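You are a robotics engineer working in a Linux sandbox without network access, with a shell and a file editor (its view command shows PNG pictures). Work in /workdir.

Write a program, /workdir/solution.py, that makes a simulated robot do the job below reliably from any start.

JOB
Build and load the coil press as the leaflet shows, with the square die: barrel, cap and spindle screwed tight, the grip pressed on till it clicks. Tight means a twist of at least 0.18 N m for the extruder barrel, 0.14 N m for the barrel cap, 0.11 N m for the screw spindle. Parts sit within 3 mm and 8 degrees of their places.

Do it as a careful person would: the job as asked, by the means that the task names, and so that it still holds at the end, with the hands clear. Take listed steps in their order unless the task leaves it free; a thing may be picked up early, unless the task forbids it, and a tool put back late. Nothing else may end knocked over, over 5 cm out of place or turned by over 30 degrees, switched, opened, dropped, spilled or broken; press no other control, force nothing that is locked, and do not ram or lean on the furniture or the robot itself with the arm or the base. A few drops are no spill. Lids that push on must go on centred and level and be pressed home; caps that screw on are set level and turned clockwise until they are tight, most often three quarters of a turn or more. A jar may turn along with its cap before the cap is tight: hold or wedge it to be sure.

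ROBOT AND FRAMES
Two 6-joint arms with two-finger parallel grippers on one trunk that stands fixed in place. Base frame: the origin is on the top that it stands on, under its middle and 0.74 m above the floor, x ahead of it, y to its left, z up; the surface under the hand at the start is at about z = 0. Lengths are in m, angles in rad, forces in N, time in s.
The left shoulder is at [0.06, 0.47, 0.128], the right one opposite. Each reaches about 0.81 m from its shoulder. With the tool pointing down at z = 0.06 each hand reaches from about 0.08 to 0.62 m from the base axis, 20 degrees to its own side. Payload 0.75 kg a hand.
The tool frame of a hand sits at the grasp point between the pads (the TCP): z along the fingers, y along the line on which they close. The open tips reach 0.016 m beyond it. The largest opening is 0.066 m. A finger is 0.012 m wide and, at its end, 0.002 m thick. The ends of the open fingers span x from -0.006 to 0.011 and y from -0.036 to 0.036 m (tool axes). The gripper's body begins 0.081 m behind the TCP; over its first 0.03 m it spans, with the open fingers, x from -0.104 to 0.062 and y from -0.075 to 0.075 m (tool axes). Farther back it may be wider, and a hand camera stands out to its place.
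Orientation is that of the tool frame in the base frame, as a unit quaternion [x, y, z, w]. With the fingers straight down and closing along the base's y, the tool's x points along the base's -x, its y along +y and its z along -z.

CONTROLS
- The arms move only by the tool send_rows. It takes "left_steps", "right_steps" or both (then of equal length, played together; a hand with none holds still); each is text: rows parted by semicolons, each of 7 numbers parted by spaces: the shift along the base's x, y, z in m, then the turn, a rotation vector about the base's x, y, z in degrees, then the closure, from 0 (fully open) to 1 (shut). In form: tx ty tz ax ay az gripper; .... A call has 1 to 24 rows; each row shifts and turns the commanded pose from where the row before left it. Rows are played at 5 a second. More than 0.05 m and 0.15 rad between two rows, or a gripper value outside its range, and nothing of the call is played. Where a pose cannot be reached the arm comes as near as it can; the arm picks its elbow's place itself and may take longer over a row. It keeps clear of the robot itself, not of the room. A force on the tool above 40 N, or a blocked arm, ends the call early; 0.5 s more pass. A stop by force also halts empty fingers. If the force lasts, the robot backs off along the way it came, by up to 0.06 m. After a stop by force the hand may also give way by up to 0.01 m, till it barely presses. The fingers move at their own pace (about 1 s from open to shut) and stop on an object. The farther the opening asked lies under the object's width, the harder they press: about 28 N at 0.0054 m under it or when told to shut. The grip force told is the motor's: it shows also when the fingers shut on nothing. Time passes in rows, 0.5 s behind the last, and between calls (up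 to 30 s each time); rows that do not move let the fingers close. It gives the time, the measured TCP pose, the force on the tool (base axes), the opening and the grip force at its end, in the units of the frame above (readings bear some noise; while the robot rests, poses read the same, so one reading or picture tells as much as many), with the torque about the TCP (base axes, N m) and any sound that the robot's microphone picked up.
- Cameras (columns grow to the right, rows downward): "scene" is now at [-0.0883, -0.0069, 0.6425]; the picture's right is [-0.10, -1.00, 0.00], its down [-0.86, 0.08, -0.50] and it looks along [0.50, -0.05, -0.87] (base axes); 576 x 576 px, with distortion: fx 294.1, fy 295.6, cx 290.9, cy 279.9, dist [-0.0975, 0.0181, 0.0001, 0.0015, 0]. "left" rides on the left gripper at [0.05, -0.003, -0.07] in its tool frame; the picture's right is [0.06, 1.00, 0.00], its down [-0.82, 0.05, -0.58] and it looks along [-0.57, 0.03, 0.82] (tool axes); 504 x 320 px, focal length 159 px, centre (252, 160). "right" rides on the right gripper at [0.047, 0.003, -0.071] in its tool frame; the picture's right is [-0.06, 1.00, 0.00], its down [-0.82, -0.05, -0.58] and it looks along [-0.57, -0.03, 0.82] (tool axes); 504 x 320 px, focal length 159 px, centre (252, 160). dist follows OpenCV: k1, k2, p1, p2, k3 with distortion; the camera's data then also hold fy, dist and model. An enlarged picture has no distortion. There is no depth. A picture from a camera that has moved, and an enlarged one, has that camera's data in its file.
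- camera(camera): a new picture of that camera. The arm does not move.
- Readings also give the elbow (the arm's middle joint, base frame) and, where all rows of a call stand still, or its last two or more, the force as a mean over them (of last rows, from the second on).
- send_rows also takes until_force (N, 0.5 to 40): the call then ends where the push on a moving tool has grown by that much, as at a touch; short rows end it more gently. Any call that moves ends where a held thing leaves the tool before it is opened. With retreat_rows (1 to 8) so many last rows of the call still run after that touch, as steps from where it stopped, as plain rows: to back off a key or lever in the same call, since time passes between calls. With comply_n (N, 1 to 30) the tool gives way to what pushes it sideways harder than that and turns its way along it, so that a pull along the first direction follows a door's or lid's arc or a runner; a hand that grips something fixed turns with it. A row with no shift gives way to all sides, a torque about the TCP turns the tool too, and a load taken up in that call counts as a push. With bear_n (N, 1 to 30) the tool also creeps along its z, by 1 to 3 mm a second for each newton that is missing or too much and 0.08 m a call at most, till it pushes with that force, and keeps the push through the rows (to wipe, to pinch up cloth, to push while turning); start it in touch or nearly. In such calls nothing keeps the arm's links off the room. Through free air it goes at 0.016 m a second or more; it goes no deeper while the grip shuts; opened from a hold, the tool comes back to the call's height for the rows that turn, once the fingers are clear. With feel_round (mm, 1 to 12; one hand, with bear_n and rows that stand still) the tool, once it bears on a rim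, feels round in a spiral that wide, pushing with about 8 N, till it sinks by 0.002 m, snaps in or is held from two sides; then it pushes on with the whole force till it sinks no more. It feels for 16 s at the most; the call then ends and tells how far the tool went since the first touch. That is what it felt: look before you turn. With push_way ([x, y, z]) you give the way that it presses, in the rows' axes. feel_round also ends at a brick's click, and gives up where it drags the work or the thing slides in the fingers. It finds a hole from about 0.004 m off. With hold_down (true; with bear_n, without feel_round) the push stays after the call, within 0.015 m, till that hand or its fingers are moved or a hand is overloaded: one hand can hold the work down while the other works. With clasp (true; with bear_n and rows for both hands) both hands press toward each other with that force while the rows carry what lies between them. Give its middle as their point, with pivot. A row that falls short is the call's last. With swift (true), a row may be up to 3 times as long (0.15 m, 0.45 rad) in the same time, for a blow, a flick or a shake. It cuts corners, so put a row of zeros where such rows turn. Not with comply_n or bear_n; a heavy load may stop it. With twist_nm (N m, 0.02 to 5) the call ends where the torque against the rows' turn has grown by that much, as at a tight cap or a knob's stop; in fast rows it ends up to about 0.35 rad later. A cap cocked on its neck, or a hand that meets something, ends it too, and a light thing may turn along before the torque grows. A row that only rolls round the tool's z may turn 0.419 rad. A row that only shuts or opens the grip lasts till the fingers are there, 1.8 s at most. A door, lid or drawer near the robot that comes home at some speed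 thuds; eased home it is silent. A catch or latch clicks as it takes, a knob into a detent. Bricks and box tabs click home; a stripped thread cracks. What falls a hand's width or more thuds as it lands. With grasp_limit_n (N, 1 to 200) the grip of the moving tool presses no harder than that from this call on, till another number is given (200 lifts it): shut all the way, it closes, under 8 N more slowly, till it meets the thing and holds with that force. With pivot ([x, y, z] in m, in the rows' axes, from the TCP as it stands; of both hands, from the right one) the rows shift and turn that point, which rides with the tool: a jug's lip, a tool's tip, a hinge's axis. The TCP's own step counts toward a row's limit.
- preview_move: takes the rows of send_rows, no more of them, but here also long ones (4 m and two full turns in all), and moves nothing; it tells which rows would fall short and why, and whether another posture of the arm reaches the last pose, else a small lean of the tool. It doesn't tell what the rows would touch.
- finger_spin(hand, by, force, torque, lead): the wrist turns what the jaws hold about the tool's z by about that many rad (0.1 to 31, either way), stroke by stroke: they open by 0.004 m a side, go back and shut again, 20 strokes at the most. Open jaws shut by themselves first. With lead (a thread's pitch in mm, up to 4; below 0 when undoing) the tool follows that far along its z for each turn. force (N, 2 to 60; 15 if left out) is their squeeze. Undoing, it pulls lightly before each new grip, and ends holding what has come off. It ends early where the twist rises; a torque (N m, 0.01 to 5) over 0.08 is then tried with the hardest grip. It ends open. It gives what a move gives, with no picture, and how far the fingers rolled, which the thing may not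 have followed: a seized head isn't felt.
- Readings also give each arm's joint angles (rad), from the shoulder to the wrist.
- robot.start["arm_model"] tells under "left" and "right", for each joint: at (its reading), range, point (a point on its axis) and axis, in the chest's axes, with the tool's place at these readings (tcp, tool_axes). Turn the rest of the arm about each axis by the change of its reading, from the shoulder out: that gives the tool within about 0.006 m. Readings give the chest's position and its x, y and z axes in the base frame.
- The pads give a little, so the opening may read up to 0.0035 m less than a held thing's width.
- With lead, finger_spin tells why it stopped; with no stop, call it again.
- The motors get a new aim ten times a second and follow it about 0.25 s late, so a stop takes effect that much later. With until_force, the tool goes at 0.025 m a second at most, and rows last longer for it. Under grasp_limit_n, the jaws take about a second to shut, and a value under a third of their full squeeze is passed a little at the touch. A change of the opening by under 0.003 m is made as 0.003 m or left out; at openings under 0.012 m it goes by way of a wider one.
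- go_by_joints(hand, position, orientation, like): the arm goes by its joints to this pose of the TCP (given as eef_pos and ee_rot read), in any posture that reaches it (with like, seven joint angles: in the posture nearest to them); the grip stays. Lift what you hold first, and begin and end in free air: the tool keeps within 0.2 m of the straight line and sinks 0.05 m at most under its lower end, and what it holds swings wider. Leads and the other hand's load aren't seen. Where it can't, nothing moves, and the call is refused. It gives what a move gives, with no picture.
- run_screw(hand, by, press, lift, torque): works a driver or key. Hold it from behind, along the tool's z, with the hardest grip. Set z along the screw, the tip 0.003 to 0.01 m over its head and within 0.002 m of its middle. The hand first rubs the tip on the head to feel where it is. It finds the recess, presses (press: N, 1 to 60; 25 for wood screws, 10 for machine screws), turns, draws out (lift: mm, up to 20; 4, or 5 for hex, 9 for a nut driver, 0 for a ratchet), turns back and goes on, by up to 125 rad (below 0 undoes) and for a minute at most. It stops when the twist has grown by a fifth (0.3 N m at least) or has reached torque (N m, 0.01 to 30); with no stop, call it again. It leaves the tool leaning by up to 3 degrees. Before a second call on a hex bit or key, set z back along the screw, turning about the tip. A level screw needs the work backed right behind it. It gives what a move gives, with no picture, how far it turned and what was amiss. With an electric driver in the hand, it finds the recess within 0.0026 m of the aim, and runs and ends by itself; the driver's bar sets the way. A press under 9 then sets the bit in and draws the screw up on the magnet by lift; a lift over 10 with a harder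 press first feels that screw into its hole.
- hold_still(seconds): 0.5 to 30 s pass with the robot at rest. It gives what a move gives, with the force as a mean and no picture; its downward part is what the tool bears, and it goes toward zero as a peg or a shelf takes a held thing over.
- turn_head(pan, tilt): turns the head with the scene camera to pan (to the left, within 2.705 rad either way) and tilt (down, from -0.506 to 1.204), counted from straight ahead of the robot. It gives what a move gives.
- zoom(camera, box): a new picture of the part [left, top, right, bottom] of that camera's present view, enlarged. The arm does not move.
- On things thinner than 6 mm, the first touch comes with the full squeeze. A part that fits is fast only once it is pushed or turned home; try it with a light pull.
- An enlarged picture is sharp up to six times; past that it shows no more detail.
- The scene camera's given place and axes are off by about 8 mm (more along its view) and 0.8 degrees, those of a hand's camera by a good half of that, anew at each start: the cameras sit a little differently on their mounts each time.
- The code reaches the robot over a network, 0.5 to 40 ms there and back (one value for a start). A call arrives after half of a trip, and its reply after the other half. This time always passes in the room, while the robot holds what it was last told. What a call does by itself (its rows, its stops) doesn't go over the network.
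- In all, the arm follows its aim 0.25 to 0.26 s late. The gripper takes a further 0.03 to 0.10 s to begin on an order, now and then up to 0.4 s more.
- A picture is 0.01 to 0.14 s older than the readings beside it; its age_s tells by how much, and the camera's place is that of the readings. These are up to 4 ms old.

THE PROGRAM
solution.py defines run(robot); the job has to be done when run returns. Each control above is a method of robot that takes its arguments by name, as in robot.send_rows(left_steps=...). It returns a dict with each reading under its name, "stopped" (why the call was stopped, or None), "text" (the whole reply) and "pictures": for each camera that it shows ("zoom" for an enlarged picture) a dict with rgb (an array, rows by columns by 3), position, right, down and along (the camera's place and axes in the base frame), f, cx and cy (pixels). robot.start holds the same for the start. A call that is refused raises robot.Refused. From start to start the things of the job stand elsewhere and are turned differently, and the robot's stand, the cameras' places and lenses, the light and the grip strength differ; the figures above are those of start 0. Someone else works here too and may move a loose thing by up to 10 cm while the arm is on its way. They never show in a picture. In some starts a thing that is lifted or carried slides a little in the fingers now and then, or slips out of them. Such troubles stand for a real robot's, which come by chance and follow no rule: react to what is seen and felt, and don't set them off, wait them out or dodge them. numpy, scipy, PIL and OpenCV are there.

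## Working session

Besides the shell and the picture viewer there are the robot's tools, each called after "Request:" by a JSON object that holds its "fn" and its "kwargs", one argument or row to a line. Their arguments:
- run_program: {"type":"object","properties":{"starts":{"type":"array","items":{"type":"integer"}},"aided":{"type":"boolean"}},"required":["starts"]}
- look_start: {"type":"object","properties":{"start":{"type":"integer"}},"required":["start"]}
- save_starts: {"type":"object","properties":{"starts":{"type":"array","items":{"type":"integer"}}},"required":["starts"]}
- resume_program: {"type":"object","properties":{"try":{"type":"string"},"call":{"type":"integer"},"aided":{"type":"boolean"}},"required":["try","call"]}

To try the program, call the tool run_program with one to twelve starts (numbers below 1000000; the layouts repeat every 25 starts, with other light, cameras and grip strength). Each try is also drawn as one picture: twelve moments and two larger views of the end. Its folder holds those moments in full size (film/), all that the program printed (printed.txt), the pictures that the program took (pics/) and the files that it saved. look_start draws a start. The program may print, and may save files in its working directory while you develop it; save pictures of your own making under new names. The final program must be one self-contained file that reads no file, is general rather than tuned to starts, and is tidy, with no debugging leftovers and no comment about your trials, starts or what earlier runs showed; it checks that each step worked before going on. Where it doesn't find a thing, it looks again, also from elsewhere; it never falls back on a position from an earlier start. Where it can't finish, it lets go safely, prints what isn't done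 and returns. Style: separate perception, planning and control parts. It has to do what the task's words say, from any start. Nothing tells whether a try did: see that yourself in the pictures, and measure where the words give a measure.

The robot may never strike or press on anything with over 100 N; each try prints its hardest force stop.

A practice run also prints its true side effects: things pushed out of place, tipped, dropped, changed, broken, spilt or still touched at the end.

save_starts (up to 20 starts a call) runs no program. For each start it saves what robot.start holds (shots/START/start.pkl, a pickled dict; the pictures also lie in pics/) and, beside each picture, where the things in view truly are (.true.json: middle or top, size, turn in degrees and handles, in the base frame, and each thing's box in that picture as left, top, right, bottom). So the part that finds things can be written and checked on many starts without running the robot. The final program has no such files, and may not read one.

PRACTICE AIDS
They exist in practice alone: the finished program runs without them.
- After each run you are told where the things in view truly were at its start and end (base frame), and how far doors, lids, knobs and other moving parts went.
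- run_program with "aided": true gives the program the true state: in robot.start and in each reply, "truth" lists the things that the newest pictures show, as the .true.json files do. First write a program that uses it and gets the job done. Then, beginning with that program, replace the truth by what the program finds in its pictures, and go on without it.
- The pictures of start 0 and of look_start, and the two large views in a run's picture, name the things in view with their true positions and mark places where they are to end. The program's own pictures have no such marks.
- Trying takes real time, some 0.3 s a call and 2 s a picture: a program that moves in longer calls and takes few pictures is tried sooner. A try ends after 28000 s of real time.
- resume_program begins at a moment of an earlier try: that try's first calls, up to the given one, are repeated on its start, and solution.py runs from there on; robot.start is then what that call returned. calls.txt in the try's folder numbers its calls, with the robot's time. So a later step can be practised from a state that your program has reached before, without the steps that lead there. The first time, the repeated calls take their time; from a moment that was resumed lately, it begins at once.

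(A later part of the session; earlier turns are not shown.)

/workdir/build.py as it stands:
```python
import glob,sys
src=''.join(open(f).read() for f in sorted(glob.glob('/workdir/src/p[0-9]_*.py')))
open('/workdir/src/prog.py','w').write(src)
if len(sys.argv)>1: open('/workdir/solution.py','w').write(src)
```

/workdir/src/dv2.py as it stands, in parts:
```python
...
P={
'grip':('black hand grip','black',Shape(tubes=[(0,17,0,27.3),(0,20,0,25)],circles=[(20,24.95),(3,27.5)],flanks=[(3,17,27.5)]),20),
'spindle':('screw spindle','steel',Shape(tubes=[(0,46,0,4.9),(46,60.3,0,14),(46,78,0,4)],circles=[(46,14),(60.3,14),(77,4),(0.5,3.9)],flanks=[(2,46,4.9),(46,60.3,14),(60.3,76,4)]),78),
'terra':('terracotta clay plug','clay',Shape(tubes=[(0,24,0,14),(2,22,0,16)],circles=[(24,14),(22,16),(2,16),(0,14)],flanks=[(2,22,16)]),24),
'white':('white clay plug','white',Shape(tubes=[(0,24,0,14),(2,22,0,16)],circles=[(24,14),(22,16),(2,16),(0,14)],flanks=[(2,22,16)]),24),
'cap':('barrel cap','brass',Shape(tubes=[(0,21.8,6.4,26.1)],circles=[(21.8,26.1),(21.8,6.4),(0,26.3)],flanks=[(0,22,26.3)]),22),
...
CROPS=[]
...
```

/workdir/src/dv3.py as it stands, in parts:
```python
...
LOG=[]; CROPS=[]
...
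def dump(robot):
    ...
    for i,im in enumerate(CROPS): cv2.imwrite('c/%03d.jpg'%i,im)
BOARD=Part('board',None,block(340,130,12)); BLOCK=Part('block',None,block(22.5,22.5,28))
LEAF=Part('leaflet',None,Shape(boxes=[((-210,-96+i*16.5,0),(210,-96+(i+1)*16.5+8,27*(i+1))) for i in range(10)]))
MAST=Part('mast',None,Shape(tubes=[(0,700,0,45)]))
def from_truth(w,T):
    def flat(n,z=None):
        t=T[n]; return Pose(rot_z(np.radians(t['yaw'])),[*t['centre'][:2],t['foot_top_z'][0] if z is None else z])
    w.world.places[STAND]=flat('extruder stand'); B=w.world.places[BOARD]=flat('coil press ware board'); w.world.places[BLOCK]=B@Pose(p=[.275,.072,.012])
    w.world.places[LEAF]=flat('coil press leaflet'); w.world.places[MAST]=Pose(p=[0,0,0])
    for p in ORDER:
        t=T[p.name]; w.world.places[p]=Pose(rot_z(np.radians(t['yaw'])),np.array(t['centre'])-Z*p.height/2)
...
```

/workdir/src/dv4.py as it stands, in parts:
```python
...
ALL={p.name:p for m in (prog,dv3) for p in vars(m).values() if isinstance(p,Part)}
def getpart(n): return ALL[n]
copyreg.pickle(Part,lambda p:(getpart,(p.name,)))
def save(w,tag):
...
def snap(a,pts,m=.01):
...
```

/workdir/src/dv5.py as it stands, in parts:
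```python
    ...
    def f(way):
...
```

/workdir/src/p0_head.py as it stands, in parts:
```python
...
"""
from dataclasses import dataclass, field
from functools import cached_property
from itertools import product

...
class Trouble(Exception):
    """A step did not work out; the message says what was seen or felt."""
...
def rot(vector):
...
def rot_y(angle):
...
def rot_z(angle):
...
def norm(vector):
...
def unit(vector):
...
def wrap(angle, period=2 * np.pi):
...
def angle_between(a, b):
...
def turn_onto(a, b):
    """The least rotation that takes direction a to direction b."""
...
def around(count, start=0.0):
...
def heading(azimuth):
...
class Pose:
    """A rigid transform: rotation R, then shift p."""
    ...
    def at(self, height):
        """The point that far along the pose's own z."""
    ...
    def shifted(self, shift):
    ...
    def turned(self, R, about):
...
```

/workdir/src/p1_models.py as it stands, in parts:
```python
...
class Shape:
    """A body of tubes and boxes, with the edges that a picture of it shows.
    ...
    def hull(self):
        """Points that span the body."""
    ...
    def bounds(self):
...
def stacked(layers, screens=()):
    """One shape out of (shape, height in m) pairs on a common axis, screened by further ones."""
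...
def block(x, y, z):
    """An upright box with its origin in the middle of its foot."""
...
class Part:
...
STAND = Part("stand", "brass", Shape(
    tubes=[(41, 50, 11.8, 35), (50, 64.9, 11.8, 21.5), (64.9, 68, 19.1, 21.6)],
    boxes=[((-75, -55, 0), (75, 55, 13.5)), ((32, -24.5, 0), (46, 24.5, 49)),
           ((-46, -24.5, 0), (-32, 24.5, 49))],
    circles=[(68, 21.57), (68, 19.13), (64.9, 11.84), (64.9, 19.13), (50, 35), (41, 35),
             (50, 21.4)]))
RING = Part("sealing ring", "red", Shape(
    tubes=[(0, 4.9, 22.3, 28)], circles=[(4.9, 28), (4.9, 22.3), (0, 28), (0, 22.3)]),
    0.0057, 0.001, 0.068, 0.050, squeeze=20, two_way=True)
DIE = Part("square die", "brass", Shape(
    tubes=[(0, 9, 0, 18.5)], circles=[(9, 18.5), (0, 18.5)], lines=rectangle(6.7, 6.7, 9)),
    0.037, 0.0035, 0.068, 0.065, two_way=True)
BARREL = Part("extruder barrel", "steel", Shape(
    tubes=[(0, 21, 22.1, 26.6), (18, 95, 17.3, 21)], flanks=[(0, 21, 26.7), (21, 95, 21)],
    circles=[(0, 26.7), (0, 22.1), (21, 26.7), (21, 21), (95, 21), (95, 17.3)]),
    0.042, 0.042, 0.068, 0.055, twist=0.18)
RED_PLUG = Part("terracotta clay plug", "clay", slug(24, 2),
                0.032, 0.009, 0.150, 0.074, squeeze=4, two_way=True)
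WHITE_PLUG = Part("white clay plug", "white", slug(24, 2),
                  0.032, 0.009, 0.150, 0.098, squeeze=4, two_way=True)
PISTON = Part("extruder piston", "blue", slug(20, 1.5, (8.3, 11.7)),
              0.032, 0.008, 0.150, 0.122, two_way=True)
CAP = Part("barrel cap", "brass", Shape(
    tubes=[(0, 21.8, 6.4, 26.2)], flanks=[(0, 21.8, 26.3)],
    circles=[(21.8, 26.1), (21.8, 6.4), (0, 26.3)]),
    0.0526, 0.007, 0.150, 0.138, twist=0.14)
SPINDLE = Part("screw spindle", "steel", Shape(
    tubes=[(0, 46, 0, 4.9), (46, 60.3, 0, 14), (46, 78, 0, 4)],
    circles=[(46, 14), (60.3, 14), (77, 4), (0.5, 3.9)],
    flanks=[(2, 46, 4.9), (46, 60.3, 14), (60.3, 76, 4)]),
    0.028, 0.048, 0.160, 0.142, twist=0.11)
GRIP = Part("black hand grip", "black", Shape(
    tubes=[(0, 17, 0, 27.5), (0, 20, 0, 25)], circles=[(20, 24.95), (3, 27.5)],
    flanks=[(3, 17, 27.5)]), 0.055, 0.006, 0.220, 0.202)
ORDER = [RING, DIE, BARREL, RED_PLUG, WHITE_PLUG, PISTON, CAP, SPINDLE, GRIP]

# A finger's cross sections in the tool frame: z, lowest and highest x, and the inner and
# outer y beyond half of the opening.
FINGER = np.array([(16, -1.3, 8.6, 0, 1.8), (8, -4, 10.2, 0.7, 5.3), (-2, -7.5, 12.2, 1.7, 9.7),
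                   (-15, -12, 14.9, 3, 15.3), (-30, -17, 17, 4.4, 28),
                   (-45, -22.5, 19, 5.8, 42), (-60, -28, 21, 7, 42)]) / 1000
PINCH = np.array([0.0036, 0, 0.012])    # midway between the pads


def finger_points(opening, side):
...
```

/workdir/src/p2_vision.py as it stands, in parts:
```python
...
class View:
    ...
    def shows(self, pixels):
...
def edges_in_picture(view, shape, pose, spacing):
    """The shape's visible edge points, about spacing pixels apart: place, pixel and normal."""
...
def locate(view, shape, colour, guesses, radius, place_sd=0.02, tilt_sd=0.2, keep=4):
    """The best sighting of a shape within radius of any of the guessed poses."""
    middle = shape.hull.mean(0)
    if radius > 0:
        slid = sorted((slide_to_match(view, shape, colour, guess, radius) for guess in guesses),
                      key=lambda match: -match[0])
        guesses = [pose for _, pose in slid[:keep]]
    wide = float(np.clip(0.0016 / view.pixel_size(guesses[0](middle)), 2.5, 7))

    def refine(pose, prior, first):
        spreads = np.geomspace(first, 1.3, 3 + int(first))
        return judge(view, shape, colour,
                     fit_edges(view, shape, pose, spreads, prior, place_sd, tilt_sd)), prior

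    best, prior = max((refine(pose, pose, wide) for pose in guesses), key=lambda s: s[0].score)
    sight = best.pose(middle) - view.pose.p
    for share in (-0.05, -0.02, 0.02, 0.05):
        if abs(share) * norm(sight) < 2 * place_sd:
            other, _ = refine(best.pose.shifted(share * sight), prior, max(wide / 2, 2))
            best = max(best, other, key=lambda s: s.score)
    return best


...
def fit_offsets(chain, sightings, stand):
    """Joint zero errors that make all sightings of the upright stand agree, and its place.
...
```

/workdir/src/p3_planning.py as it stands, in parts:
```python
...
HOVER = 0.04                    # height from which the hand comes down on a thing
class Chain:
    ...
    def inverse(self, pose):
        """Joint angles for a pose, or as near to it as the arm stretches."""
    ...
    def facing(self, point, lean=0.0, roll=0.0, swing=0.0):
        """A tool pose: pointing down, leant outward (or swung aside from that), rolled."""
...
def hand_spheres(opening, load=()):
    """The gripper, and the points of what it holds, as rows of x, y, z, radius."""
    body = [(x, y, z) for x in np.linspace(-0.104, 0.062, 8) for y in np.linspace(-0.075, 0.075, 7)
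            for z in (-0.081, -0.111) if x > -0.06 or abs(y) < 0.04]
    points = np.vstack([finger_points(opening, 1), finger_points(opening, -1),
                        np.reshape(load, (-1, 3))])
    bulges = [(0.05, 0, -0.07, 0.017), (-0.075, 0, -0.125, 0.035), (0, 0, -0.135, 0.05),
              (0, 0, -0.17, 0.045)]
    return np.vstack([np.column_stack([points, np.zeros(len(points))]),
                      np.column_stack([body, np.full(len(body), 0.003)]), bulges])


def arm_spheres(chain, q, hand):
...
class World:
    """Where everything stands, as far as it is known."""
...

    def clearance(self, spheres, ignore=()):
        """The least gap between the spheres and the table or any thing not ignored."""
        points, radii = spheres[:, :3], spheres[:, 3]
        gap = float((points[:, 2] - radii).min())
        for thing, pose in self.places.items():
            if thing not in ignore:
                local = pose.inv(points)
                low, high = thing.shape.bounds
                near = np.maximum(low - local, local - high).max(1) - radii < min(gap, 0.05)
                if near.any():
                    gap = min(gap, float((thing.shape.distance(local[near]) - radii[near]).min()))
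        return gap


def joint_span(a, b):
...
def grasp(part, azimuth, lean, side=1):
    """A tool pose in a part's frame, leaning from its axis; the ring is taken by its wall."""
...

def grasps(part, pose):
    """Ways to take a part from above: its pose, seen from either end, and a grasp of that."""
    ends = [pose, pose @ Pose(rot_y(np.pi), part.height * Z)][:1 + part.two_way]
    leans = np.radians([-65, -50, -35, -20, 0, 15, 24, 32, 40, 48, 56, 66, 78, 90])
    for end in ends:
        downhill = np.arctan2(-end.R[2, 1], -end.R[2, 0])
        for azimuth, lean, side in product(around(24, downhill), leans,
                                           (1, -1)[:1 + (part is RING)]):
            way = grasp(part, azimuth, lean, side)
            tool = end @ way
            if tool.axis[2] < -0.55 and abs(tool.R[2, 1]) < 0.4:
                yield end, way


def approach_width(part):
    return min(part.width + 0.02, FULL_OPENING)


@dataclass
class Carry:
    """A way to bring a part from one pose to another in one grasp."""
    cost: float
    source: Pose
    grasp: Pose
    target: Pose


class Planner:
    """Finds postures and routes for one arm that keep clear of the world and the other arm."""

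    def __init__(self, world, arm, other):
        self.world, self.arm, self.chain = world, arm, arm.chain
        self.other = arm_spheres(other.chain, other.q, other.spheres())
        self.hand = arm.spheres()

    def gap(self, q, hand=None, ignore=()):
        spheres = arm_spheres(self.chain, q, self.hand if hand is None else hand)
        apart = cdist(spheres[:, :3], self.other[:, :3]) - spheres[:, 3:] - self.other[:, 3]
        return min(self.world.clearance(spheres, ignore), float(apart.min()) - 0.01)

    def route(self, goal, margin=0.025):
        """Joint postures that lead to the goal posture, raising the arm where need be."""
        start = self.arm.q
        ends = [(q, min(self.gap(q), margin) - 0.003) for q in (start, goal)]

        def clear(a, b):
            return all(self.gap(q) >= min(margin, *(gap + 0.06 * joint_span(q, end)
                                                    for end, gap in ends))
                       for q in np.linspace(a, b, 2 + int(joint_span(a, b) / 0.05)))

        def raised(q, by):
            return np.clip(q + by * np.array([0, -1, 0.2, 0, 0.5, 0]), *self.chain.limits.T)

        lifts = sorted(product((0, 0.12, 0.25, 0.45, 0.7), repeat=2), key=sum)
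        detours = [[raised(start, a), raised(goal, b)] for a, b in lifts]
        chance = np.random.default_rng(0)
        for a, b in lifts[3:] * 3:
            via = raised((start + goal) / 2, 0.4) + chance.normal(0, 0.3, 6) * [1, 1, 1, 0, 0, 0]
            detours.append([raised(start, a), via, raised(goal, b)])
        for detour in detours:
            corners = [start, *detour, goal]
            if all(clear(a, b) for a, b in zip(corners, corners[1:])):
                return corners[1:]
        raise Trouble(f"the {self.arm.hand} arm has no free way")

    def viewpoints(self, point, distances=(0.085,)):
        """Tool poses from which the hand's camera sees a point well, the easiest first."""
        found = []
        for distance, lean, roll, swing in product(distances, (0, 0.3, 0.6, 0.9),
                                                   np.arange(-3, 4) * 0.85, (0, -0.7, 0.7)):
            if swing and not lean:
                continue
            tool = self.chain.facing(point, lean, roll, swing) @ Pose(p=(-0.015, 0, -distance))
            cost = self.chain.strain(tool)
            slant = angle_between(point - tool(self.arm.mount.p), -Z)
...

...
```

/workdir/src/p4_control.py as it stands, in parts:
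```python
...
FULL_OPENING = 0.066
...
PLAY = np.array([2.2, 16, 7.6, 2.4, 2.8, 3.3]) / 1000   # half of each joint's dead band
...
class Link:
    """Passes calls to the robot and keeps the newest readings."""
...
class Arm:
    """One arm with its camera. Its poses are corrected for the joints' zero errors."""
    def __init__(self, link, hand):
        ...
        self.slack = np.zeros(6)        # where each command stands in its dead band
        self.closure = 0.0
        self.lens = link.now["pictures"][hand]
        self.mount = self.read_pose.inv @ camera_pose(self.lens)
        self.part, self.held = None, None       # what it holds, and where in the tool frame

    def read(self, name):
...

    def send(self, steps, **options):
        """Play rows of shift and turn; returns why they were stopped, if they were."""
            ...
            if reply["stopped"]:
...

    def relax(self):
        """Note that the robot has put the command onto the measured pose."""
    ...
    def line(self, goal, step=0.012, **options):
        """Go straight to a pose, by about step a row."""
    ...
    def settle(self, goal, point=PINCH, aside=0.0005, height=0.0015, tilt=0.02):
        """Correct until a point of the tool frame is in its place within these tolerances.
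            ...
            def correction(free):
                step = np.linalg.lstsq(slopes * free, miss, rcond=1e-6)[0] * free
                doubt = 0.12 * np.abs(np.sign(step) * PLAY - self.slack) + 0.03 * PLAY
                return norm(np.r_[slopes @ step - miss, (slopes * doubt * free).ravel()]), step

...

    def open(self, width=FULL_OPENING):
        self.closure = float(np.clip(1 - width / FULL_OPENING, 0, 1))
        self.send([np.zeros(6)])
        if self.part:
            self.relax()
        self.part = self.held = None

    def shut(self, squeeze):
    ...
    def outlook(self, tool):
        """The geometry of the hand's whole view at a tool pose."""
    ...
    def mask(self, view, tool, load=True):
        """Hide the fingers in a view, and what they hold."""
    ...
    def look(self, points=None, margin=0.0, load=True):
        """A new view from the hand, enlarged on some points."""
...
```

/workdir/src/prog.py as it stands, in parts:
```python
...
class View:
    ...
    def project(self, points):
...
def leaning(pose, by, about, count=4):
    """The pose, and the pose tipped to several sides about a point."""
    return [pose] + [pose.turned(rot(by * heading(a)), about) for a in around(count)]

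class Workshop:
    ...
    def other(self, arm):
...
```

```bash
cd /workdir; python3 - <<'E'
p='src/p1_models.py'; s=open(p).read()
s=s.replace('''    tubes=[(0, 21, 22.1, 26.6), (18, 95, 17.3, 21)], flanks=[(0, 21, 26.7), (21, 95, 21)],
    circles=[(0, 26.7), (0, 22.1), (21, 26.7), (21, 21), (95, 21), (95, 17.3)]),
    0.042, 0.042, 0.068, 0.055, twist=0.18)''','''    tubes=[(0, 23, 22.1, 26.8), (19, 95, 17.3, 21)], flanks=[(0, 23, 27.1), (23, 85, 21)],
    circles=[(0, 26.9), (0, 22.1), (23, 26.9), (23, 21), (95, 21), (95, 17.3)]),
    0.042, 0.042, 0.068, 0.0545, twist=0.18)''')
s=s.replace('''ORDER = [RING, DIE, BARREL, RED_PLUG, WHITE_PLUG, PISTON, CAP, SPINDLE, GRIP]
''','''ORDER = [RING, DIE, BARREL, RED_PLUG, WHITE_PLUG, PISTON, CAP, SPINDLE, GRIP]

BOARD = Part("ware board", None, block(340, 130, 12))
BLOCK = Part("wooden block", None, block(22.5, 22.5, 28))
RAILS = Part("rails of the ring", None, Shape(
    boxes=[((20.5, -26, -8), (28, 26, 0)), ((-28, -26, -8), (-20.5, 26, 0))]))
LEAFLET = Part("leaflet", "white", Shape(
    boxes=[((-210, -96 + i * 16.5, 0), (210, -72 + i * 16.5, 27 + i * 27)) for i in range(10)]))
MAST = Part("camera mast", None, Shape(tubes=[(0, 700, 0, 45)]))
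''')
s+='''

def ends(part, pose):
    """A part's pose, also seen from its other end if that may be the top."""
    return [pose, pose @ Pose(rot_y(np.pi), part.height * Z)][:1 + part.two_way]


def attitudes(part, middle):
    """Poses in which a loose part may rest with its middle at a point."""
    axes = []
    if part not in (BARREL, SPINDLE):
        axes += [Z] + [unit(Z + 0.45 * heading(a)) for a in around(8)]
    if part.height > 0.6 * part.width > 0.01:
        axes += [unit(heading(a) + rise * Z) for a in around(24)[:12 if part.two_way else 24]
                 for rise in {BARREL: (-0.08,), SPINDLE: (0, 0.2)}.get(part, (0,))]
    return [Pose(turn_onto(Z, axis) @ rot_z(yaw), middle - axis * part.height / 2)
            for axis in axes for yaw in (around(4) / 4 if part is DIE else [0])]
'''
open(p,'w').write(s)

p='src/p2_vision.py'; s=open(p).read()
s=s.replace("for share in (-0.05, -0.02, 0.02, 0.05):","for share in (-0.08, -0.045, -0.02, 0.02, 0.045, 0.08):")
open(p,'w').write(s)

p='src/p3_planning.py'; s=open(p).read()
a=s.index('def grasps('); 
s=s[:a]+'''def grasps(part, pose):
    """Ways to take a part from above: its pose, with x turned downhill, and a grasp of that."""
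    leans = np.radians([-65, -50, -35, -20, 0, 15, 24, 32, 40, 48, 56, 66, 78, 90])
    for end in ends(part, pose):
        if end.axis[2] < 0.9:
            end = end @ Pose(rot_z(np.arctan2(-end.R[2, 1], -end.R[2, 0])))
        for azimuth, lean, side in product(around(24), leans, (1, -1)[:1 + (part is RING)]):
            way = grasp(part, azimuth, lean, side)
            tool = end @ way
            if tool.axis[2] < -0.55 and abs(tool.R[2, 1]) < 0.4:
                yield end, way


def bearing(tool):
    """The azimuth that a tool faces, square to the line on which its fingers close."""
    return float(np.arctan2(-tool.R[0, 1], tool.R[1, 1]))


def approach_width(part):
    return min(part.width + 0.02, FULL_OPENING)


@dataclass
class Carry:
    """A way to bring a part from one pose to another in one grasp."""
    cost: float
    source: Pose
    grasp: Pose
    target: Pose


class Planner:
    """Finds postures, routes and grasps for one arm that keep clear of the world."""

    def __init__(self, world, arm):
        self.world, self.arm, self.chain = world, arm, arm.chain
        self.hand = arm.spheres()
        self.settings = {}

    def gap(self, q, hand=None, ignore=()):
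        spheres = arm_spheres(self.chain, q, self.hand if hand is None else hand)
        return self.world.clearance(spheres, ignore)

'''+s[s.index('    def route('):s.index('    def viewpoints(')]+'''    def viewpoints(self, point, distances=(0.085, 0.13, 0.2), slant=1.05):
        """Tool poses from which the hand's camera sees a point well, the easiest first."""
        found = []
        for distance, lean, roll, swing in product(distances, (0, 0.3, 0.6, 0.9),
                                                   np.arange(-3, 4) * 0.85, (0, -0.7, 0.7)):
            tool = self.chain.facing(point, lean, roll, swing) @ Pose(p=(-0.015, 0, -distance))
            askew = angle_between(point - tool(self.arm.mount.p), -Z)
            cost = self.chain.strain(tool) + 0.6 * max(askew - 0.4, 0) + 0.2 * lean + 3 * distance
            if ((lean or not swing) and cost < np.inf and askew < slant
                    and self.gap(self.chain.inverse(tool)) > 0.03):
                found.append((cost, tool))
        return [tool for _, tool in sorted(found, key=lambda entry: entry[0])]

    def vantages(self, tool, shape, pose, level):
        """Poses near a tool pose that show a shape past the load, above all from a level up."""
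        aside, found = tool.R[:, 1], []
        for side, back, up in product((0, 0.035, -0.035, 0.065, -0.065), (0, 0.03, 0.06, -0.03),
                                      (0.02, 0.045)):
            near = tool.shifted(side * aside - back * np.cross(aside, Z) + up * Z)
            if self.chain.strain(near) < np.inf and self.gap(self.chain.inverse(near)) > 0.008:
                view = self.arm.mask(self.arm.outlook(near), near)
                points, pixels, _ = edges_in_picture(view, shape, pose, 3)
                shown = view.shows(pixels)
                worth = shown.mean() + np.mean([0, *shown[points[:, 2] > level]])
                found.append((5 * norm(near.p - tool.p) - worth, near))
        return [near for _, near in sorted(found, key=lambda entry: entry[0])]

    def has_room(self, part, tool, margin=0.002):
        """Whether the hand can come straight down to a part at this tool pose, and shut."""
        hand = np.vstack([hand_spheres(approach_width(part)), hand_spheres(part.width)[:16]])
        return all(self.chain.strain(tool.shifted(up * Z)) < np.inf
                   and self.gap(self.chain.inverse(tool.shifted(up * Z)), hand, [part]) > margin
                   for up in (0, 0.02, HOVER))

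    def setting(self, part, way, targets, turn=0.0):
        """The cost and pose of the easiest target for a part in this grasp, to be turned there."""
        def cost(target):
            tool = target @ way
            key = (turn, *np.round(np.r_[200 * tool.p, 20 * tool.R[:, :2].ravel()]))
            if key not in self.settings:
                tools = [tool.turned(rot_z(-angle), target.p) for angle in {0, turn / 2, turn}]
                strain = max(map(self.chain.strain, tools))
                fits = strain < np.inf and all(self.has_room(part, pose.shifted(0.004 * Z))
                                               for pose in tools)
                self.settings[key] = strain + 0.3 * angle_between(tool.axis, -Z) if fits else np.inf
            return self.settings[key]

        return min(((cost(target), target) for target in targets), key=lambda pair: pair[0])

    def carry(self, part, source, targets, turn=0.0):
        """The easiest way to take a part to one of the targets(grasp); its cost may be infinite."""
        picks = []
        for end, way in grasps(part, source):
            tool = end @ way
            picks.append((self.chain.strain(tool) + 1.5 * abs(tool.R[2, 1])
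                          + 0.4 * angle_between(tool.axis, -Z) + 0.5 * max(way.R[2, 0], 0),
                          end, way))
        best = Carry(np.inf, source, None, None)
        for cost, end, way in sorted(picks, key=lambda pick: pick[0]):
            if cost + 0.2 >= best.cost:
                break
            setting, target = self.setting(part, way, targets(way), turn)
            if cost + 1.5 * setting < best.cost and self.has_room(part, end @ way):
                best = Carry(cost + 1.5 * setting, end, way, target)
        return best

    def upright(self, point, way):
        """Upright poses at a point that turn a grasp of the part to various bearings."""
        ahead = bearing(self.chain.facing(point))
        return [Pose(rot_z(ahead + swing - bearing(way)), point)
                for swing in np.radians([0, 18, -18, 34, -34, 50, -50, 70, -70, 150, -150])]

    def entries(self, part, way):
        """The poses in which a part in this grasp can begin to enter the press."""
        stand = self.world.places[STAND]
        if part is DIE:
            return [Pose(rot_z(yaw), stand.at(part.entry)) for yaw in around(4, stand.yaw)]
        return self.upright(stand.at(part.entry), way)

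    def delivery(self, part, source):
        """The easiest way to take a part straight to the press."""
        return self.carry(part, source, lambda way: self.entries(part, way), first_turn(part))

    def stroke(self, part, pose):
        """Lean, first bearing and angle of a long and easy stroke for screwing a part."""
        ahead, found = bearing(self.chain.facing(pose.p)), []
        for lean, half, swing in product(np.radians([15, 24, 32, 40, 48, 56]),
                                         (0.75, 0.6, 0.45, 0.3), (0, 0.3, -0.3)):
            tools = [Pose(p=pose.p) @ grasp(part, ahead + swing + k * half, lean)
                     for k in (1, 0.5, 0, -0.5, -1)]
            cost = max(map(self.chain.strain, tools)) - 1.5 * half + 0.2 * lean
            found.append((cost, tools, (lean, ahead + swing + half, 2 * half)))
        for cost, tools, stroke in sorted(found, key=lambda entry: entry[0]):
            if cost < np.inf and all(self.has_room(part, tool) for tool in tools):
                return stroke
        raise Trouble(f"the hand has no room to turn the {part.name}")


def first_turn(part):
    """How far a part is turned in the grasp that brought it, so that its thread takes."""
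    return 1.0 if part.twist else 0.0


def resting_places(world, part, arms):
    """Poses at free places of the board, the one that both arms reach best first."""
    board, found = world.places[BOARD], []
    lies = part in (BARREL, SPINDLE)
    radius = max(part.shape.bounds[1][0], lies * part.height / 2)
    for x, y in product(np.arange(-0.3, 0.301, 0.02), np.arange(-0.11, 0.111, 0.02)):
        spot = board([x, y, BOARD.height])
        room = world.clearance(np.array([[*spot + 0.02 * Z, 0]]), [part, BOARD], False) - radius
        if room > 0.012 and abs(y) + radius < 0.135:
            reach = max(norm(spot - arm.chain.shoulder) for arm in arms)
            found.append((reach - 1.5 * min(room, 0.045), spot))
    spots = []
    for _, spot in sorted(found, key=lambda entry: entry[0]):
        if all(norm(spot - other) > 0.035 for other in spots):
            spots.append(spot)
            if not lies:
                yield [Pose(p=spot)]
                continue
            level = Pose(rot_y(np.pi / 2), (-part.height / 2, 0, part.shape.bounds[1][0]))
            yield [Pose(rot_z(yaw), spot) @ level for yaw in around(12)]


def ferrying(world, part, arm, builder):
    """The easiest way for an arm to lay a part where the builder can take it to the press."""
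    source = world.places.get(part)
    mover, taker = Planner(world, arm), Planner(world, builder)
    best = Carry(np.inf, source, None, None)
    for count, rests in enumerate(islice(resting_places(world, part, [arm, builder]), 12)):
        if count >= 3 and best.cost < 3.5:
            break
        for rest in rests:
            def targets(way):
                return mover.upright(rest.p, way) if rest.axis[2] > 0.9 else [rest]

            if arm.part:
                cost, target = mover.setting(part, arm.held.inv, targets(arm.held.inv))
                carry = Carry(1.5 * cost, None, arm.held.inv, target)
            else:
                carry = mover.carry(part, source, targets)
            if carry.cost < best.cost:
                carry.cost += taker.delivery(part, rest).cost
                best = min(best, carry, key=lambda c: c.cost)
    return best
'''
s=s.replace('''    def clearance(self, spheres, ignore=()):
        """The least gap between the spheres and the table or any thing not ignored."""
        points, radii = spheres[:, :3], spheres[:, 3]
        gap = float((points[:, 2] - radii).min())
''','''    def press(self):
        """The shape of the press's top parts as built so far, in the stand's frame."""
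        layers = [STAND, *self.built]
        drawn = [part for part in layers if part is STAND or part.twist][-2:]
        return stacked([(part.shape, part.seat) for part in drawn],
                       [(part.shape, part.seat) for part in layers if part not in drawn])

    def move_press(self, stand):
        self.places[STAND] = stand
        self.places.update({part: stand.shifted(part.seat * Z) for part in self.built})

    def clearance(self, spheres, ignore=(), table=True):
        """The least gap, up to 0.1, between the spheres and any thing not ignored."""
        points, radii = spheres[:, :3], spheres[:, 3]
        gap = min(float((points[:, 2] - radii).min()), 0.1) if table else 0.1
''').replace("- radii < min(gap, 0.05)","- radii < gap")
s=s.replace('''    points = np.vstack([finger_points(opening, 1), finger_points(opening, -1),
                        np.reshape(load, (-1, 3))])
''','''    fingers = np.hstack([finger_points(opening, 1), finger_points(opening, -1)]).reshape(-1, 3)
    points = np.vstack([fingers, np.reshape(load, (-1, 3))])
''')
open(p,'w').write(s)
p='src/p0_head.py'; s=open(p).read()
s=s.replace("from itertools import product","from itertools import islice, product").replace("import dataclass, field","import dataclass")
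open(p,'w').write(s)

p='src/p4_control.py'; s=open(p).read()
s=s.replace('''                step = np.linalg.lstsq(slopes * free, miss, rcond=1e-6)[0] * free
                doubt = 0.12 * np.abs(np.sign(step) * PLAY - self.slack) + 0.03 * PLAY
''','''                used = slopes * free
                damping = np.diag(0.02 * (slopes ** 2).sum(0))
                step = np.linalg.solve(used.T @ used + damping, used.T @ miss)
                doubt = 0.12 * (np.abs(np.sign(step) * PLAY - self.slack) + np.abs(step) + PLAY / 4)
''')
s=s.replace('''    def send(self''','''    def carrying(self, target, tool):
        """The tool pose nearest to a given one that puts the load's foot and axis on a target."""
        load = tool @ self.held
        R = turn_onto(load.axis, target.axis)
        if self.part is DIE:
            R = rot_z(wrap(target.yaw - Pose(R @ load.R).yaw, np.pi / 2)) @ R
        return tool.turned(R, load.p).shifted(target.p - load.p)

    def send(self''')
s=s.replace('''        self.closure = 0.0
''','''        self.closure = 0.0
        self.parked = False
''')
s=s.replace('''        self.send([np.zeros(6)])
        if self.part:
            self.relax()
        self.part = self.held = None
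''','''        self.send([np.zeros(6)])
        if gripping:
            self.relax()
        self.part = self.held = None
''').replace('''    def open(self, width=FULL_OPENING):
''','''    def open(self, width=FULL_OPENING):
        gripping = self.closure == 1
''')
open(p,'w').write(s)
E
cat > src/p5_job.py <<'E'


# ======================================================================================
# Handling
# ======================================================================================

FOUND = 0.42        # least score of a sighting from a hand that is trusted


def leaning(pose, by, about, count=4):
    """The pose, and the pose tipped to several sides about a point."""
    return [pose] + [pose.turned(rot(by * heading(a)), about) for a in around(count)]


def matched(part, pose, seen):
    """A pose of a round part, moved onto a sighting of it without turning it about its axis."""
    seen = max(ends(part, seen), key=lambda end: end.axis @ pose.axis)
    axis = Z if seen.axis[2] > 0.994 else seen.axis
    middle = part.middle(pose)
    pose = pose.turned(turn_onto(pose.axis, axis), middle).shifted(part.middle(seen) - middle)
    if part is DIE:
        pose = pose @ Pose(rot_z(wrap((pose.inv @ seen).yaw, np.pi / 2)))
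    return pose


def distinct(chain, tools, count):
    """The first few of some tool poses that differ clearly from each other."""
    chosen = []
    for tool in tools:
        if len(chosen) < count and all(
                joint_span(chain.inverse(tool), chain.inverse(other)) > 0.5 for other in chosen):
            chosen.append(tool)
    return chosen


class Workshop:
    """Finds, takes and lays down things with either arm, and keeps track of them."""

    def __init__(self, robot):
        self.link = Link(robot)
        self.world = World()
        self.arms = [Arm(self.link, "left"), Arm(self.link, "right")]

    def planner(self, arm):
        return Planner(self.world, arm)

    def travel(self, arm, tool):
        if stopped := arm.travel(self.planner(arm).route(arm.chain.inverse(tool))):
            raise Trouble(stopped)

    def park(self, arm):
        if not arm.parked:
            side = np.sign(arm.chain.shoulder[1])
            self.travel(arm, arm.chain.facing(arm.chain.shoulder + [0.24, 0.12 * side, 0.15]))
            arm.parked = True

    def go(self, arm, tool):
        """Bring the tool to a pose through free air, with the other arm out of the way."""
        self.park(self.arms[arm is self.arms[0]])
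        arm.parked = False
        self.travel(arm, tool)

    def sight(self, arm, part, guesses, radius, shape=None, **spreads):
        """Look for a part, or another shape in its frame, near some guessed poses."""
        colour = None if shape else part.colour
        shape = shape or part.shape
        outline = shape.hull[:32 * len(shape.tubes)]
        view = arm.look(np.vstack([guess(outline) for guess in guesses]), radius + 0.005,
                        arm.part is not part)
        return locate(view, shape, colour, guesses, radius, **spreads)

    def calibrate(self, arm):
        """Find the arm's joint zero errors from several views of the stand; returns its pose."""
        stand = self.world.places[STAND]
        choices = self.planner(arm).viewpoints(stand.at(0.06), (0.08, 0.13, 0.2))
        taken, sightings = [], []
        while choices and len(taken) < 12 and len(sightings) < 7:
            tool = choices[0] if not taken else max(choices, key=lambda tool: min(
                joint_span(arm.chain.inverse(tool), q) for q in taken) - arm.chain.strain(tool)
                - 5 * norm(tool.p - stand.at(0.06)))
            choices.remove(tool)
            taken.append(arm.chain.inverse(tool))
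            self.go(arm, tool)
            doubt = (0.07, 0.035, 0.02)[min(len(sightings), 2)]
            seen = self.sight(arm, STAND, leaning(stand, 1.5 * doubt, stand.at(0.06)), doubt,
                              self.world.press() if self.world.built else None)
            if seen.edges > 0.55:
                sightings.append((arm.q - arm.offsets, arm.pose.inv @ seen.pose))
                arm.offsets, stand, misfit = fit_offsets(arm.chain, sightings,
                                                         self.world.places[STAND])
        print(arm.hand, len(taken), len(sightings), np.degrees(arm.offsets).round(1), stand.p.round(4), round(misfit, 2))
        return stand

    def find(self, arm, part):
        """Look at a loose part from close by, and from elsewhere if need be."""
        middle = part.middle(self.world.places[part])
        arm.open()
        for tool in distinct(arm.chain, self.planner(arm).viewpoints(middle), 2):
            self.go(arm, tool)
            seen = self.sight(arm, part, attitudes(part, middle), 0.035)
            if seen.score > FOUND:
                pose = max(ends(part, seen.pose), key=lambda end: end.axis[2])
                self.world.places[part] = pose = matched(part, pose, pose)
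                if part is RING and pose.p[2] > BOARD.height + 0.004:
                    self.world.places.setdefault(RAILS, Pose(self.world.places[BOARD].R, pose.p))
                return
        del self.world.places[part]
        raise Trouble(f"the {part.name} is not where it was seen")

    def pick(self, arm, part, carry):
        arm.open(approach_width(part))
        self.go(arm, (carry.source @ carry.grasp).shifted(HOVER * Z))
        seen = self.sight(arm, part, [carry.source], 0.01)
        source = matched(part, carry.source, seen.pose)
        if seen.score < FOUND - 0.07 or angle_between(source.axis, carry.source.axis) > 0.3:
            raise Trouble(f"the {part.name} has moved")
        tool = source @ carry.grasp
        arm.line(tool.shifted(0.003 * Z))
        arm.settle(tool, aside=0.0015, height=0.001 if part is RING else 0.0015, tilt=0.03)
        arm.shut(part.squeeze)
        if not -0.004 < arm.opening - part.width < 0.1 * part.width:
            self.let_go(arm, part)
            raise Trouble(f"the fingers missed the {part.name}")
        arm.part, arm.held = part, arm.pose.inv @ source
        del self.world.places[part]
        arm.line(tool.shifted(HOVER * Z))
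        self.check_load(arm)

    def check_load(self, arm):
        """Measure how the part sits in the fingers now: it may have slid or slipped out."""
        part, pose = arm.part, arm.pose @ arm.held
        if arm.opening < part.width - 0.0045 and part is not SPINDLE or arm.opening < 0.002:
            arm.open()
            raise Trouble(f"the {part.name} slipped out of the fingers")
        seen = self.sight(arm, part, [pose], 0.004)
        if seen.score < FOUND + 0.1:
            pivoted = [pose.turned(rot(angle * arm.pose.R[:, 1]), arm.pose(PINCH))
                       for angle in np.arange(-0.75, 0.76, 0.15)]
            seen = max(seen, self.sight(arm, part, pivoted, 0.015), key=lambda s: s.score)
        if seen.score > FOUND - 0.1:
            arm.held = arm.pose.inv @ seen.pose @ Pose(rot_z(
                0 if part is DIE else (seen.pose.inv @ pose).yaw))

    def let_go(self, arm, part):
        """Open the fingers and draw the hand up, clear of the part."""
        arm.open(min(part.width + 0.014, FULL_OPENING))
        arm.line(arm.pose.shifted(0.035 * Z - 0.01 * arm.pose.axis))

    def lay_down(self, arm, carry):
        part, tool = arm.part, carry.target @ carry.grasp
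        self.go(arm, tool.shifted(HOVER * Z))
        self.check_load(arm)
        if arm.chain.strain(level := arm.carrying(carry.target, tool)) < np.inf:
            tool = level
        sunk = (tool @ arm.held)(part.shape.hull)[:, 2].min() - BOARD.height
        arm.line(tool.shifted((0.006 - sunk) * Z))
        arm.line(tool.shifted((-0.002 - sunk) * Z), 0.002)
        self.world.places[part] = arm.pose @ arm.held
        self.let_go(arm, part)

    def fetch(self, builder, part):
        """Get a part into the builder's hand, by way of the board if it lies out of reach."""
        for _ in range(4):
            source = self.world.places[part]
            direct = self.planner(builder).delivery(part, source).cost < 2.4
            arm = builder if direct else min(
                self.arms, key=lambda arm: norm(arm.chain.shoulder - source.p))
            self.find(arm, part)
            carry = self.planner(builder).delivery(part, self.world.places[part])
            if arm is builder and carry.cost < 3:
                return self.pick(arm, part, carry)
            carry = ferrying(self.world, part, arm, builder)
            if carry.cost == np.inf:
                raise Trouble(f"no hand can take the {part.name} as it lies")
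            self.pick(arm, part, carry)
            self.lay_down(arm, carry)
        raise Trouble(f"the {part.name} does not come to lie within reach")
E
cat > src/p6_build.py <<'E'


# ======================================================================================
# The job
# ======================================================================================

class Job:
    """Builds the press on its stand, one part after the other."""

    def __init__(self, shop, arm):
        self.shop, self.world, self.arm = shop, shop.world, arm

    @property
    def stand(self):
        return self.world.places[STAND]

    def find_press(self, tool, level):
        """Measure the press afresh at a level over its foot, from near a tool pose."""
        shape, stand = self.world.press(), self.stand
        vantages = self.shop.planner(self.arm).vantages(tool, shape, stand,
                                                        stand.at(level - 0.012)[2])
        for radius, vantage in zip((0.008, 0.03), vantages[::3]):
            self.shop.go(self.arm, vantage)
            seen = self.shop.sight(self.arm, STAND, [stand], radius, shape, tilt_sd=0.005)
            if seen.edges > 0.45:
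                return self.world.move_press(Pose(stand.R, seen.pose.at(level) - level * Z))
        raise Trouble("the press is not where it stood")

    def line_up(self, part):
        """Hold the part just over the press; returns the tool pose at which it enters."""
        arm, planner = self.arm, self.shop.planner(self.arm)
        way = arm.held.inv
        cost, target = planner.setting(part, way, planner.entries(part, way), first_turn(part))
        if cost == np.inf:
            raise Trouble(f"the {part.name} sits awry in the fingers")
        self.find_press(target @ way, part.entry)
        target = Pose(target.R, self.stand.at(part.entry))
        self.shop.go(arm, (target @ way).shifted(0.02 * Z))
        self.shop.check_load(arm)
        return arm.carrying(target, target @ way)

    def approach(self, tool):
        self.arm.line(tool, 0.006)
        self.arm.settle(tool, self.arm.held.p, 0.0007, 0.0025)

    def depth(self, part):
        """How far the held part's foot is below where it enters."""
        return float(self.stand.at(part.entry)[2] - (self.arm.pose @ self.arm.held).p[2])

    def inspect(self, part, heights, yaw=0.0):
        """See a part on the press, at or near one of some heights; returns a sighting."""
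        screens = [(other.shape, other.seat - heights[0]) for other in [STAND, *self.world.built]]
        guesses = [Pose(rot_z(yaw), self.stand.at(height)) for height in heights]
        return self.shop.sight(self.arm, part, guesses, 0, stacked([(part.shape, 0)], screens),
                               place_sd=0.004)

    def drop_in(self, part):
        tool = self.line_up(part)
        self.approach(tool.shifted(0.005 * Z))
        self.arm.line(tool.shifted(-0.006 * Z), 0.002)
        print('depth', self.depth(part))
        self.shop.let_go(self.arm, part)

    def start_thread(self, part):
        arm = self.arm
        tool = self.line_up(part)
        self.approach(tool.shifted(0.007 * Z))
        arm.line(tool.shifted(-0.008 * Z), 0.002, force=-2 * Z)
        print('depth', self.depth(part), arm.link.now['stopped'], arm.read('wrist_force'))
        arm.swing(tool.shifted(-(self.depth(part) + 0.002) * Z), self.stand.p, -first_turn(part),
                  force=-3 * Z)
        print('depth', self.depth(part), arm.link.now['stopped'], arm.read('wrist_force'))
E
python3 - <<'E'
import re
p='/workdir/src/dv3.py'; s=open(p).read()
a=s.index('BOARD=Part('); b=s.index('def from_truth'); s=s[:a]+'LEAF=LEAFLET\n'+s[b:]
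open(p,'w').write(s)
p='/workdir/src/dv4.py'; s=open(p).read()
s=s.replace("def getpart(n): return ALL[n]","def getpart(n): return ALL[{'board':'ware board','block':'wooden block','mast':'camera mast'}.get(n,n)]")
open(p,'w').write(s)
E
cat >> src/dv5.py <<'E'
def trace(cls,name,f):
    o=getattr(cls,name)
    def g(s,*a,**k):
        t=time.time(); r=o(s,*a,**k); f(s,r,time.time()-t,*a,**k); return r
    setattr(cls,name,g)
def pp(P): return '%s%s'%(np.round(P.p*1000,1),np.round(P.axis,2))
trace(Workshop,'sight',lambda s,r,t,arm,part,*a,**k: print(' c%d #%d'%(len(CROPS)-1,len(LOG)),arm.hand[0],part.name[-8:],pp(r.pose),'e%.2f c%.2f s%.2f'%(r.edges,r.colour,r.shown)))
trace(Workshop,'pick',lambda s,r,t,arm,part,c: print('pick',arm.hand[0],part.name,'cost %.1f lean %.0f tool'%(c.cost,np.degrees(np.arcsin(-c.grasp.R[2,0]))),np.round((c.source@c.grasp).axis,2),'held',pp(arm.held),'op',arm.opening,'->',pp(c.target)))
E
cat > solution.py <<'E'
import sys; sys.path.insert(0,'/workdir/src')
from dv5 import *
def run(robot):
    try:
        w=load(robot,'barrel3'); A,a=w.arms; A.parked=True; a.parked=False; W=w.world
        W.built=[RING,DIE,BARREL]; W.move_press(W.places[STAND]); a.line(a.pose.shifted(Z*.03-.03*a.pose.axis))
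        w.calibrate(A); save(w,'calL'); J=Job(w,a)
        for part in (RED_PLUG,WHITE_PLUG,PISTON):
            w.fetch(a,part); J.drop_in(part)
            v=w.planner(a).viewpoints(J.stand.at(.15),(.05,.085,.13),.3); print(len(v)); w.go(a,v[0]); r=J.inspect(part,[part.seat]); W.built.append(part); save(w,part.colour)
    finally: dump(robot)
E
python3 build.py; python3 -c "
import sys; sys.path.insert(0,'src'); import dv5"
```

```text
(no output)
```

Request:
{"fn": "resume_program", "kwargs": {
  "try": "029_start0",
  "call": 396
}}

```text
start 0: the program crashed; ended at 676 s after 54 calls; force stops 0; side effects: none; picture: runs/030_start0/film.png
truly, at the start (base frame, m): extruder stand middle [0.53, -0.075, 0.046], turned 90.0 degrees; sealing ring middle [0.49, -0.345, 0.023], turned 90.0 degrees; square die middle [0.58, -0.295, 0.023], turned 90.0 degrees; terracotta clay plug middle [0.366, 0.052, 0.018], turned -136.0 degrees; white clay plug middle [0.351, 0.12, 0.016], turned 93.0 degrees; extruder piston middle [0.573, 0.119, 0.022], turned -99.0 degrees; extruder barrel middle [0.436, -0.255, 0.037], turned -52.0 degrees; barrel cap middle [0.395, -0.042, 0.023], turned 157.0 degrees; screw spindle middle [0.446, 0.288, 0.012], turned 10.0 degrees; black hand grip middle [0.549, 0.27, 0.021], turned 152.0 degrees; coil press leaflet middle [0.207, -0.02, 0.133], turned 91.0 degrees; coil press ware board middle [0.51, -0.075, 0.02], turned 90.0 degrees; strap die middle [0.58, -0.225, 0.023], turned 90.0 degrees; teal t-shirt middle [0.382, 0.415, 0.035], its own corners (two of the hem, then the upper outer ends) [[0.462, 0.409, 0.002], [0.383, 0.389, 0.001], [0.364, 0.513, 0.001], [0.442, 0.342, 0.003]], the middle of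 its top edge [0.289, 0.467, 0.002], 18% lying open; round die middle [0.58, -0.365, 0.023], turned 90.0 degrees; blue towel middle [0.323, -0.541, 0.019], its own corners [[0.266, -0.623, 0.001], [0.216, -0.476, 0.002], [0.312, -0.466, 0.029], [0.437, -0.581, 0.001]], 25% lying open
truly, at the end (base frame, m): extruder stand middle [0.53, -0.075, 0.046], turned 90.0 degrees; sealing ring middle [0.529, -0.074, 0.064], turned 58.0 degrees; terracotta clay plug middle [0.53, -0.075, 0.098], turned 116.0 degrees; white clay plug middle [0.351, 0.12, 0.016], turned 93.0 degrees; extruder piston middle [0.573, 0.119, 0.022], turned -99.0 degrees; extruder barrel middle [0.53, -0.075, 0.114], turned -10.0 degrees; barrel cap middle [0.395, -0.042, 0.023], turned 157.0 degrees; screw spindle middle [0.446, 0.288, 0.012], turned 10.0 degrees; black hand grip middle [0.549, 0.271, 0.02], turned 152.0 degrees; coil press ware board middle [0.51, -0.075, 0.02], turned 90.0 degrees; strap die middle [0.58, -0.225, 0.023], turned 90.0 degrees; teal t-shirt middle [0.382, 0.415, 0.035], its own corners (two of the hem, then the upper outer ends) [[0.462, 0.409, 0.002], [0.383, 0.389, 0.001], [0.364, 0.513, 0.001], [0.442, 0.342, 0.003]], the middle of its top edge [0.289, 0.467, 0.002], 18% lying open; coil press leaflet middle [0.207, -0.02, 0.133], turned 91.0 degrees; round die middle [0.58, -0.365, 0.023], turned 90.0 degrees; folded teal t-shirt middle [0.545, 0.668, 0.031], turned 91.0 degrees; folded teal t-shirt middle [0.537, 0.663, 0.01], turned 89.0 degrees
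 c0 #7 l stand [534.3 -67.7  10.4][0.05 0.04 1.  ] e0.68 c1.00 s0.68
 c1 #12 l stand [529.8 -74.4  14.3][-0.01 -0.    1.  ] e0.67 c1.00 s0.70
 c2 #15 l stand [528.5 -74.3  14.7][ 0. -0.  1.] e0.68 c1.00 s1.00
 c3 #17 l stand [529.1 -74.   14.3][ 0. -0.  1.] e0.68 c1.00 s0.88
 c4 #19 l stand [528.5 -74.   14.3][ 0.01 -0.01  1.  ] e0.66 c1.00 s0.87
 c5 #22 l stand [530.3 -73.7  14.3][ 0.   -0.01  1.  ] e0.64 c1.00 s1.00
 c6 #25 l stand [529.1 -74.4  14.4][ 0.   -0.01  1.  ] e0.66 c1.00 s1.00
left 7 7 [ 1.2 -0.  -0.2 -3.1 -0.4 -0.9] [ 0.53 -0.08  0.02] 0.25
checkpoint calL call 421
 c7 #31 r lay plug [370.2  50.4   6.5][-0.5   0.01  0.87] e0.86 c0.98 s1.00
 c8 #35 r lay plug [372.6  50.7   8.3][-0.51  0.02  0.86] e0.82 c0.53 s1.00
 c9 #43 r lay plug [371.8  49.5  43.4][-0.51  0.02  0.86] e0.78 c0.09 s0.81
 c10 #44 r lay plug [371.8  49.5  43.3][-0.51  0.02  0.86] e0.78 c0.10 s0.79
pick r terracotta clay plug cost 1.2 lean 40 tool [-0.01  0.45 -0.89] held [13.8 -0.2 22.6][-0.65  0.   -0.76] op 0.0314 -> [528.9 -75.1 164.4][0. 0. 1.]
 c11 #47 r stand [527.8 -76.5  13.7][0.   0.01 1.  ] e0.76 c1.00 s0.94
 c12 #49 r lay plug [528.  -75.  181.3][0. 0. 1.] e0.84 c0.90 s0.81
depth 0.005042837494634189
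0
Traceback (most recent call last):
  File "solution.py", line 10, in run
    v=w.planner(a).viewpoints(J.stand.at(.15),(.05,.085,.13),.3); print(len(v)); w.go(a,v[0]); r=J.inspect(part,[part.seat]); W.built.append(part); save(w,part.colour)
                                                                                        ~^^^
IndexError: list index out of range
```

```bash
cd /workdir; python3 - <<'E'
p='src/p3_planning.py'; s=open(p).read()
s=s.replace('''    def viewpoints(self, point, distances=(0.085, 0.13, 0.2), slant=1.05):''','''    def viewpoints(self, point, distances=(0.085, 0.13, 0.2)):''')
s=s.replace("askew < slant","askew < 1.05")
s=s.replace('''    def vantages(''','''    def overviews(self, point):
        """Tool poses from which the hand's camera looks nearly straight down on a point."""
        found, inward = [], unit((self.chain.shoulder - point) * [1, 1, 0])
        for slant, lean, roll, swing in product((0.1, 0.2, 0.3), (0, 0.3, 0.6, 0.9, 1.1),
                                                np.arange(-6, 7) * 0.45, (0, -0.6, 0.6)):
            R = self.chain.facing(point, lean, roll, swing).R
            tool = Pose(R, point + 0.1 * (Z + slant * inward) - R @ self.arm.mount.p)
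            view = self.arm.outlook(tool)
            off_centre = np.abs(2 * view.project(point) / view.size - 1).max()
            cost = self.chain.strain(tool) + 3 * slant + 0.5 * off_centre
            if cost < np.inf and off_centre < 0.7 and self.gap(self.chain.inverse(tool)) > 0.015:
                if self.arm.mask(view, tool).shows(view.project([point]))[0]:
                    found.append((cost, tool))
        return [tool for _, tool in sorted(found, key=lambda entry: entry[0])]

    def vantages(''')
open(p,'w').write(s)
p='src/p5_job.py'; s=open(p).read()
s=s.replace('''        seen = self.sight(arm, part, [pose], 0.004)
        if seen.score < FOUND + 0.1:''','''        seen = self.sight(arm, part, [pose], 0.004, part.shape)
        if seen.edges < 0.6:''').replace("self.sight(arm, part, pivoted, 0.015)","self.sight(arm, part, pivoted, 0.015, part.shape)").replace("if seen.score > FOUND - 0.1:\n            arm.held","if seen.edges > 0.45:\n            arm.held")
s=s.replace('''seen = self.sight(arm, part, [carry.source], 0.01)''','''seen = self.sight(arm, part, [carry.source], 0.01, part.shape)''').replace("if seen.score < FOUND - 0.07 or","if seen.edges < 0.45 or")
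open(p,'w').write(s)
E
cat > solution.py <<'E'
import sys; sys.path.insert(0,'/workdir/src')
from dv5 import *
def run(robot):
    try:
        w=load(robot,'calL'); A,a=w.arms; W=w.world; J=Job(w,a)
        for part in (RED_PLUG,WHITE_PLUG,PISTON):
            w.fetch(a,part); J.drop_in(part); a.open()
            v=w.planner(a).overviews(J.stand.at(.15)); print(len(v)); w.go(a,v[0]); r=J.inspect(part,[part.seat]); W.built.append(part); save(w,part.colour)
        w.fetch(a,CAP); save(w,'capheld'); J.start_thread(CAP); snap(a,np.array([J.stand.at(.15)]),.04); save(w,'cap1')
    finally: dump(robot)
E
python3 build.py
```

```text
(no output)
```

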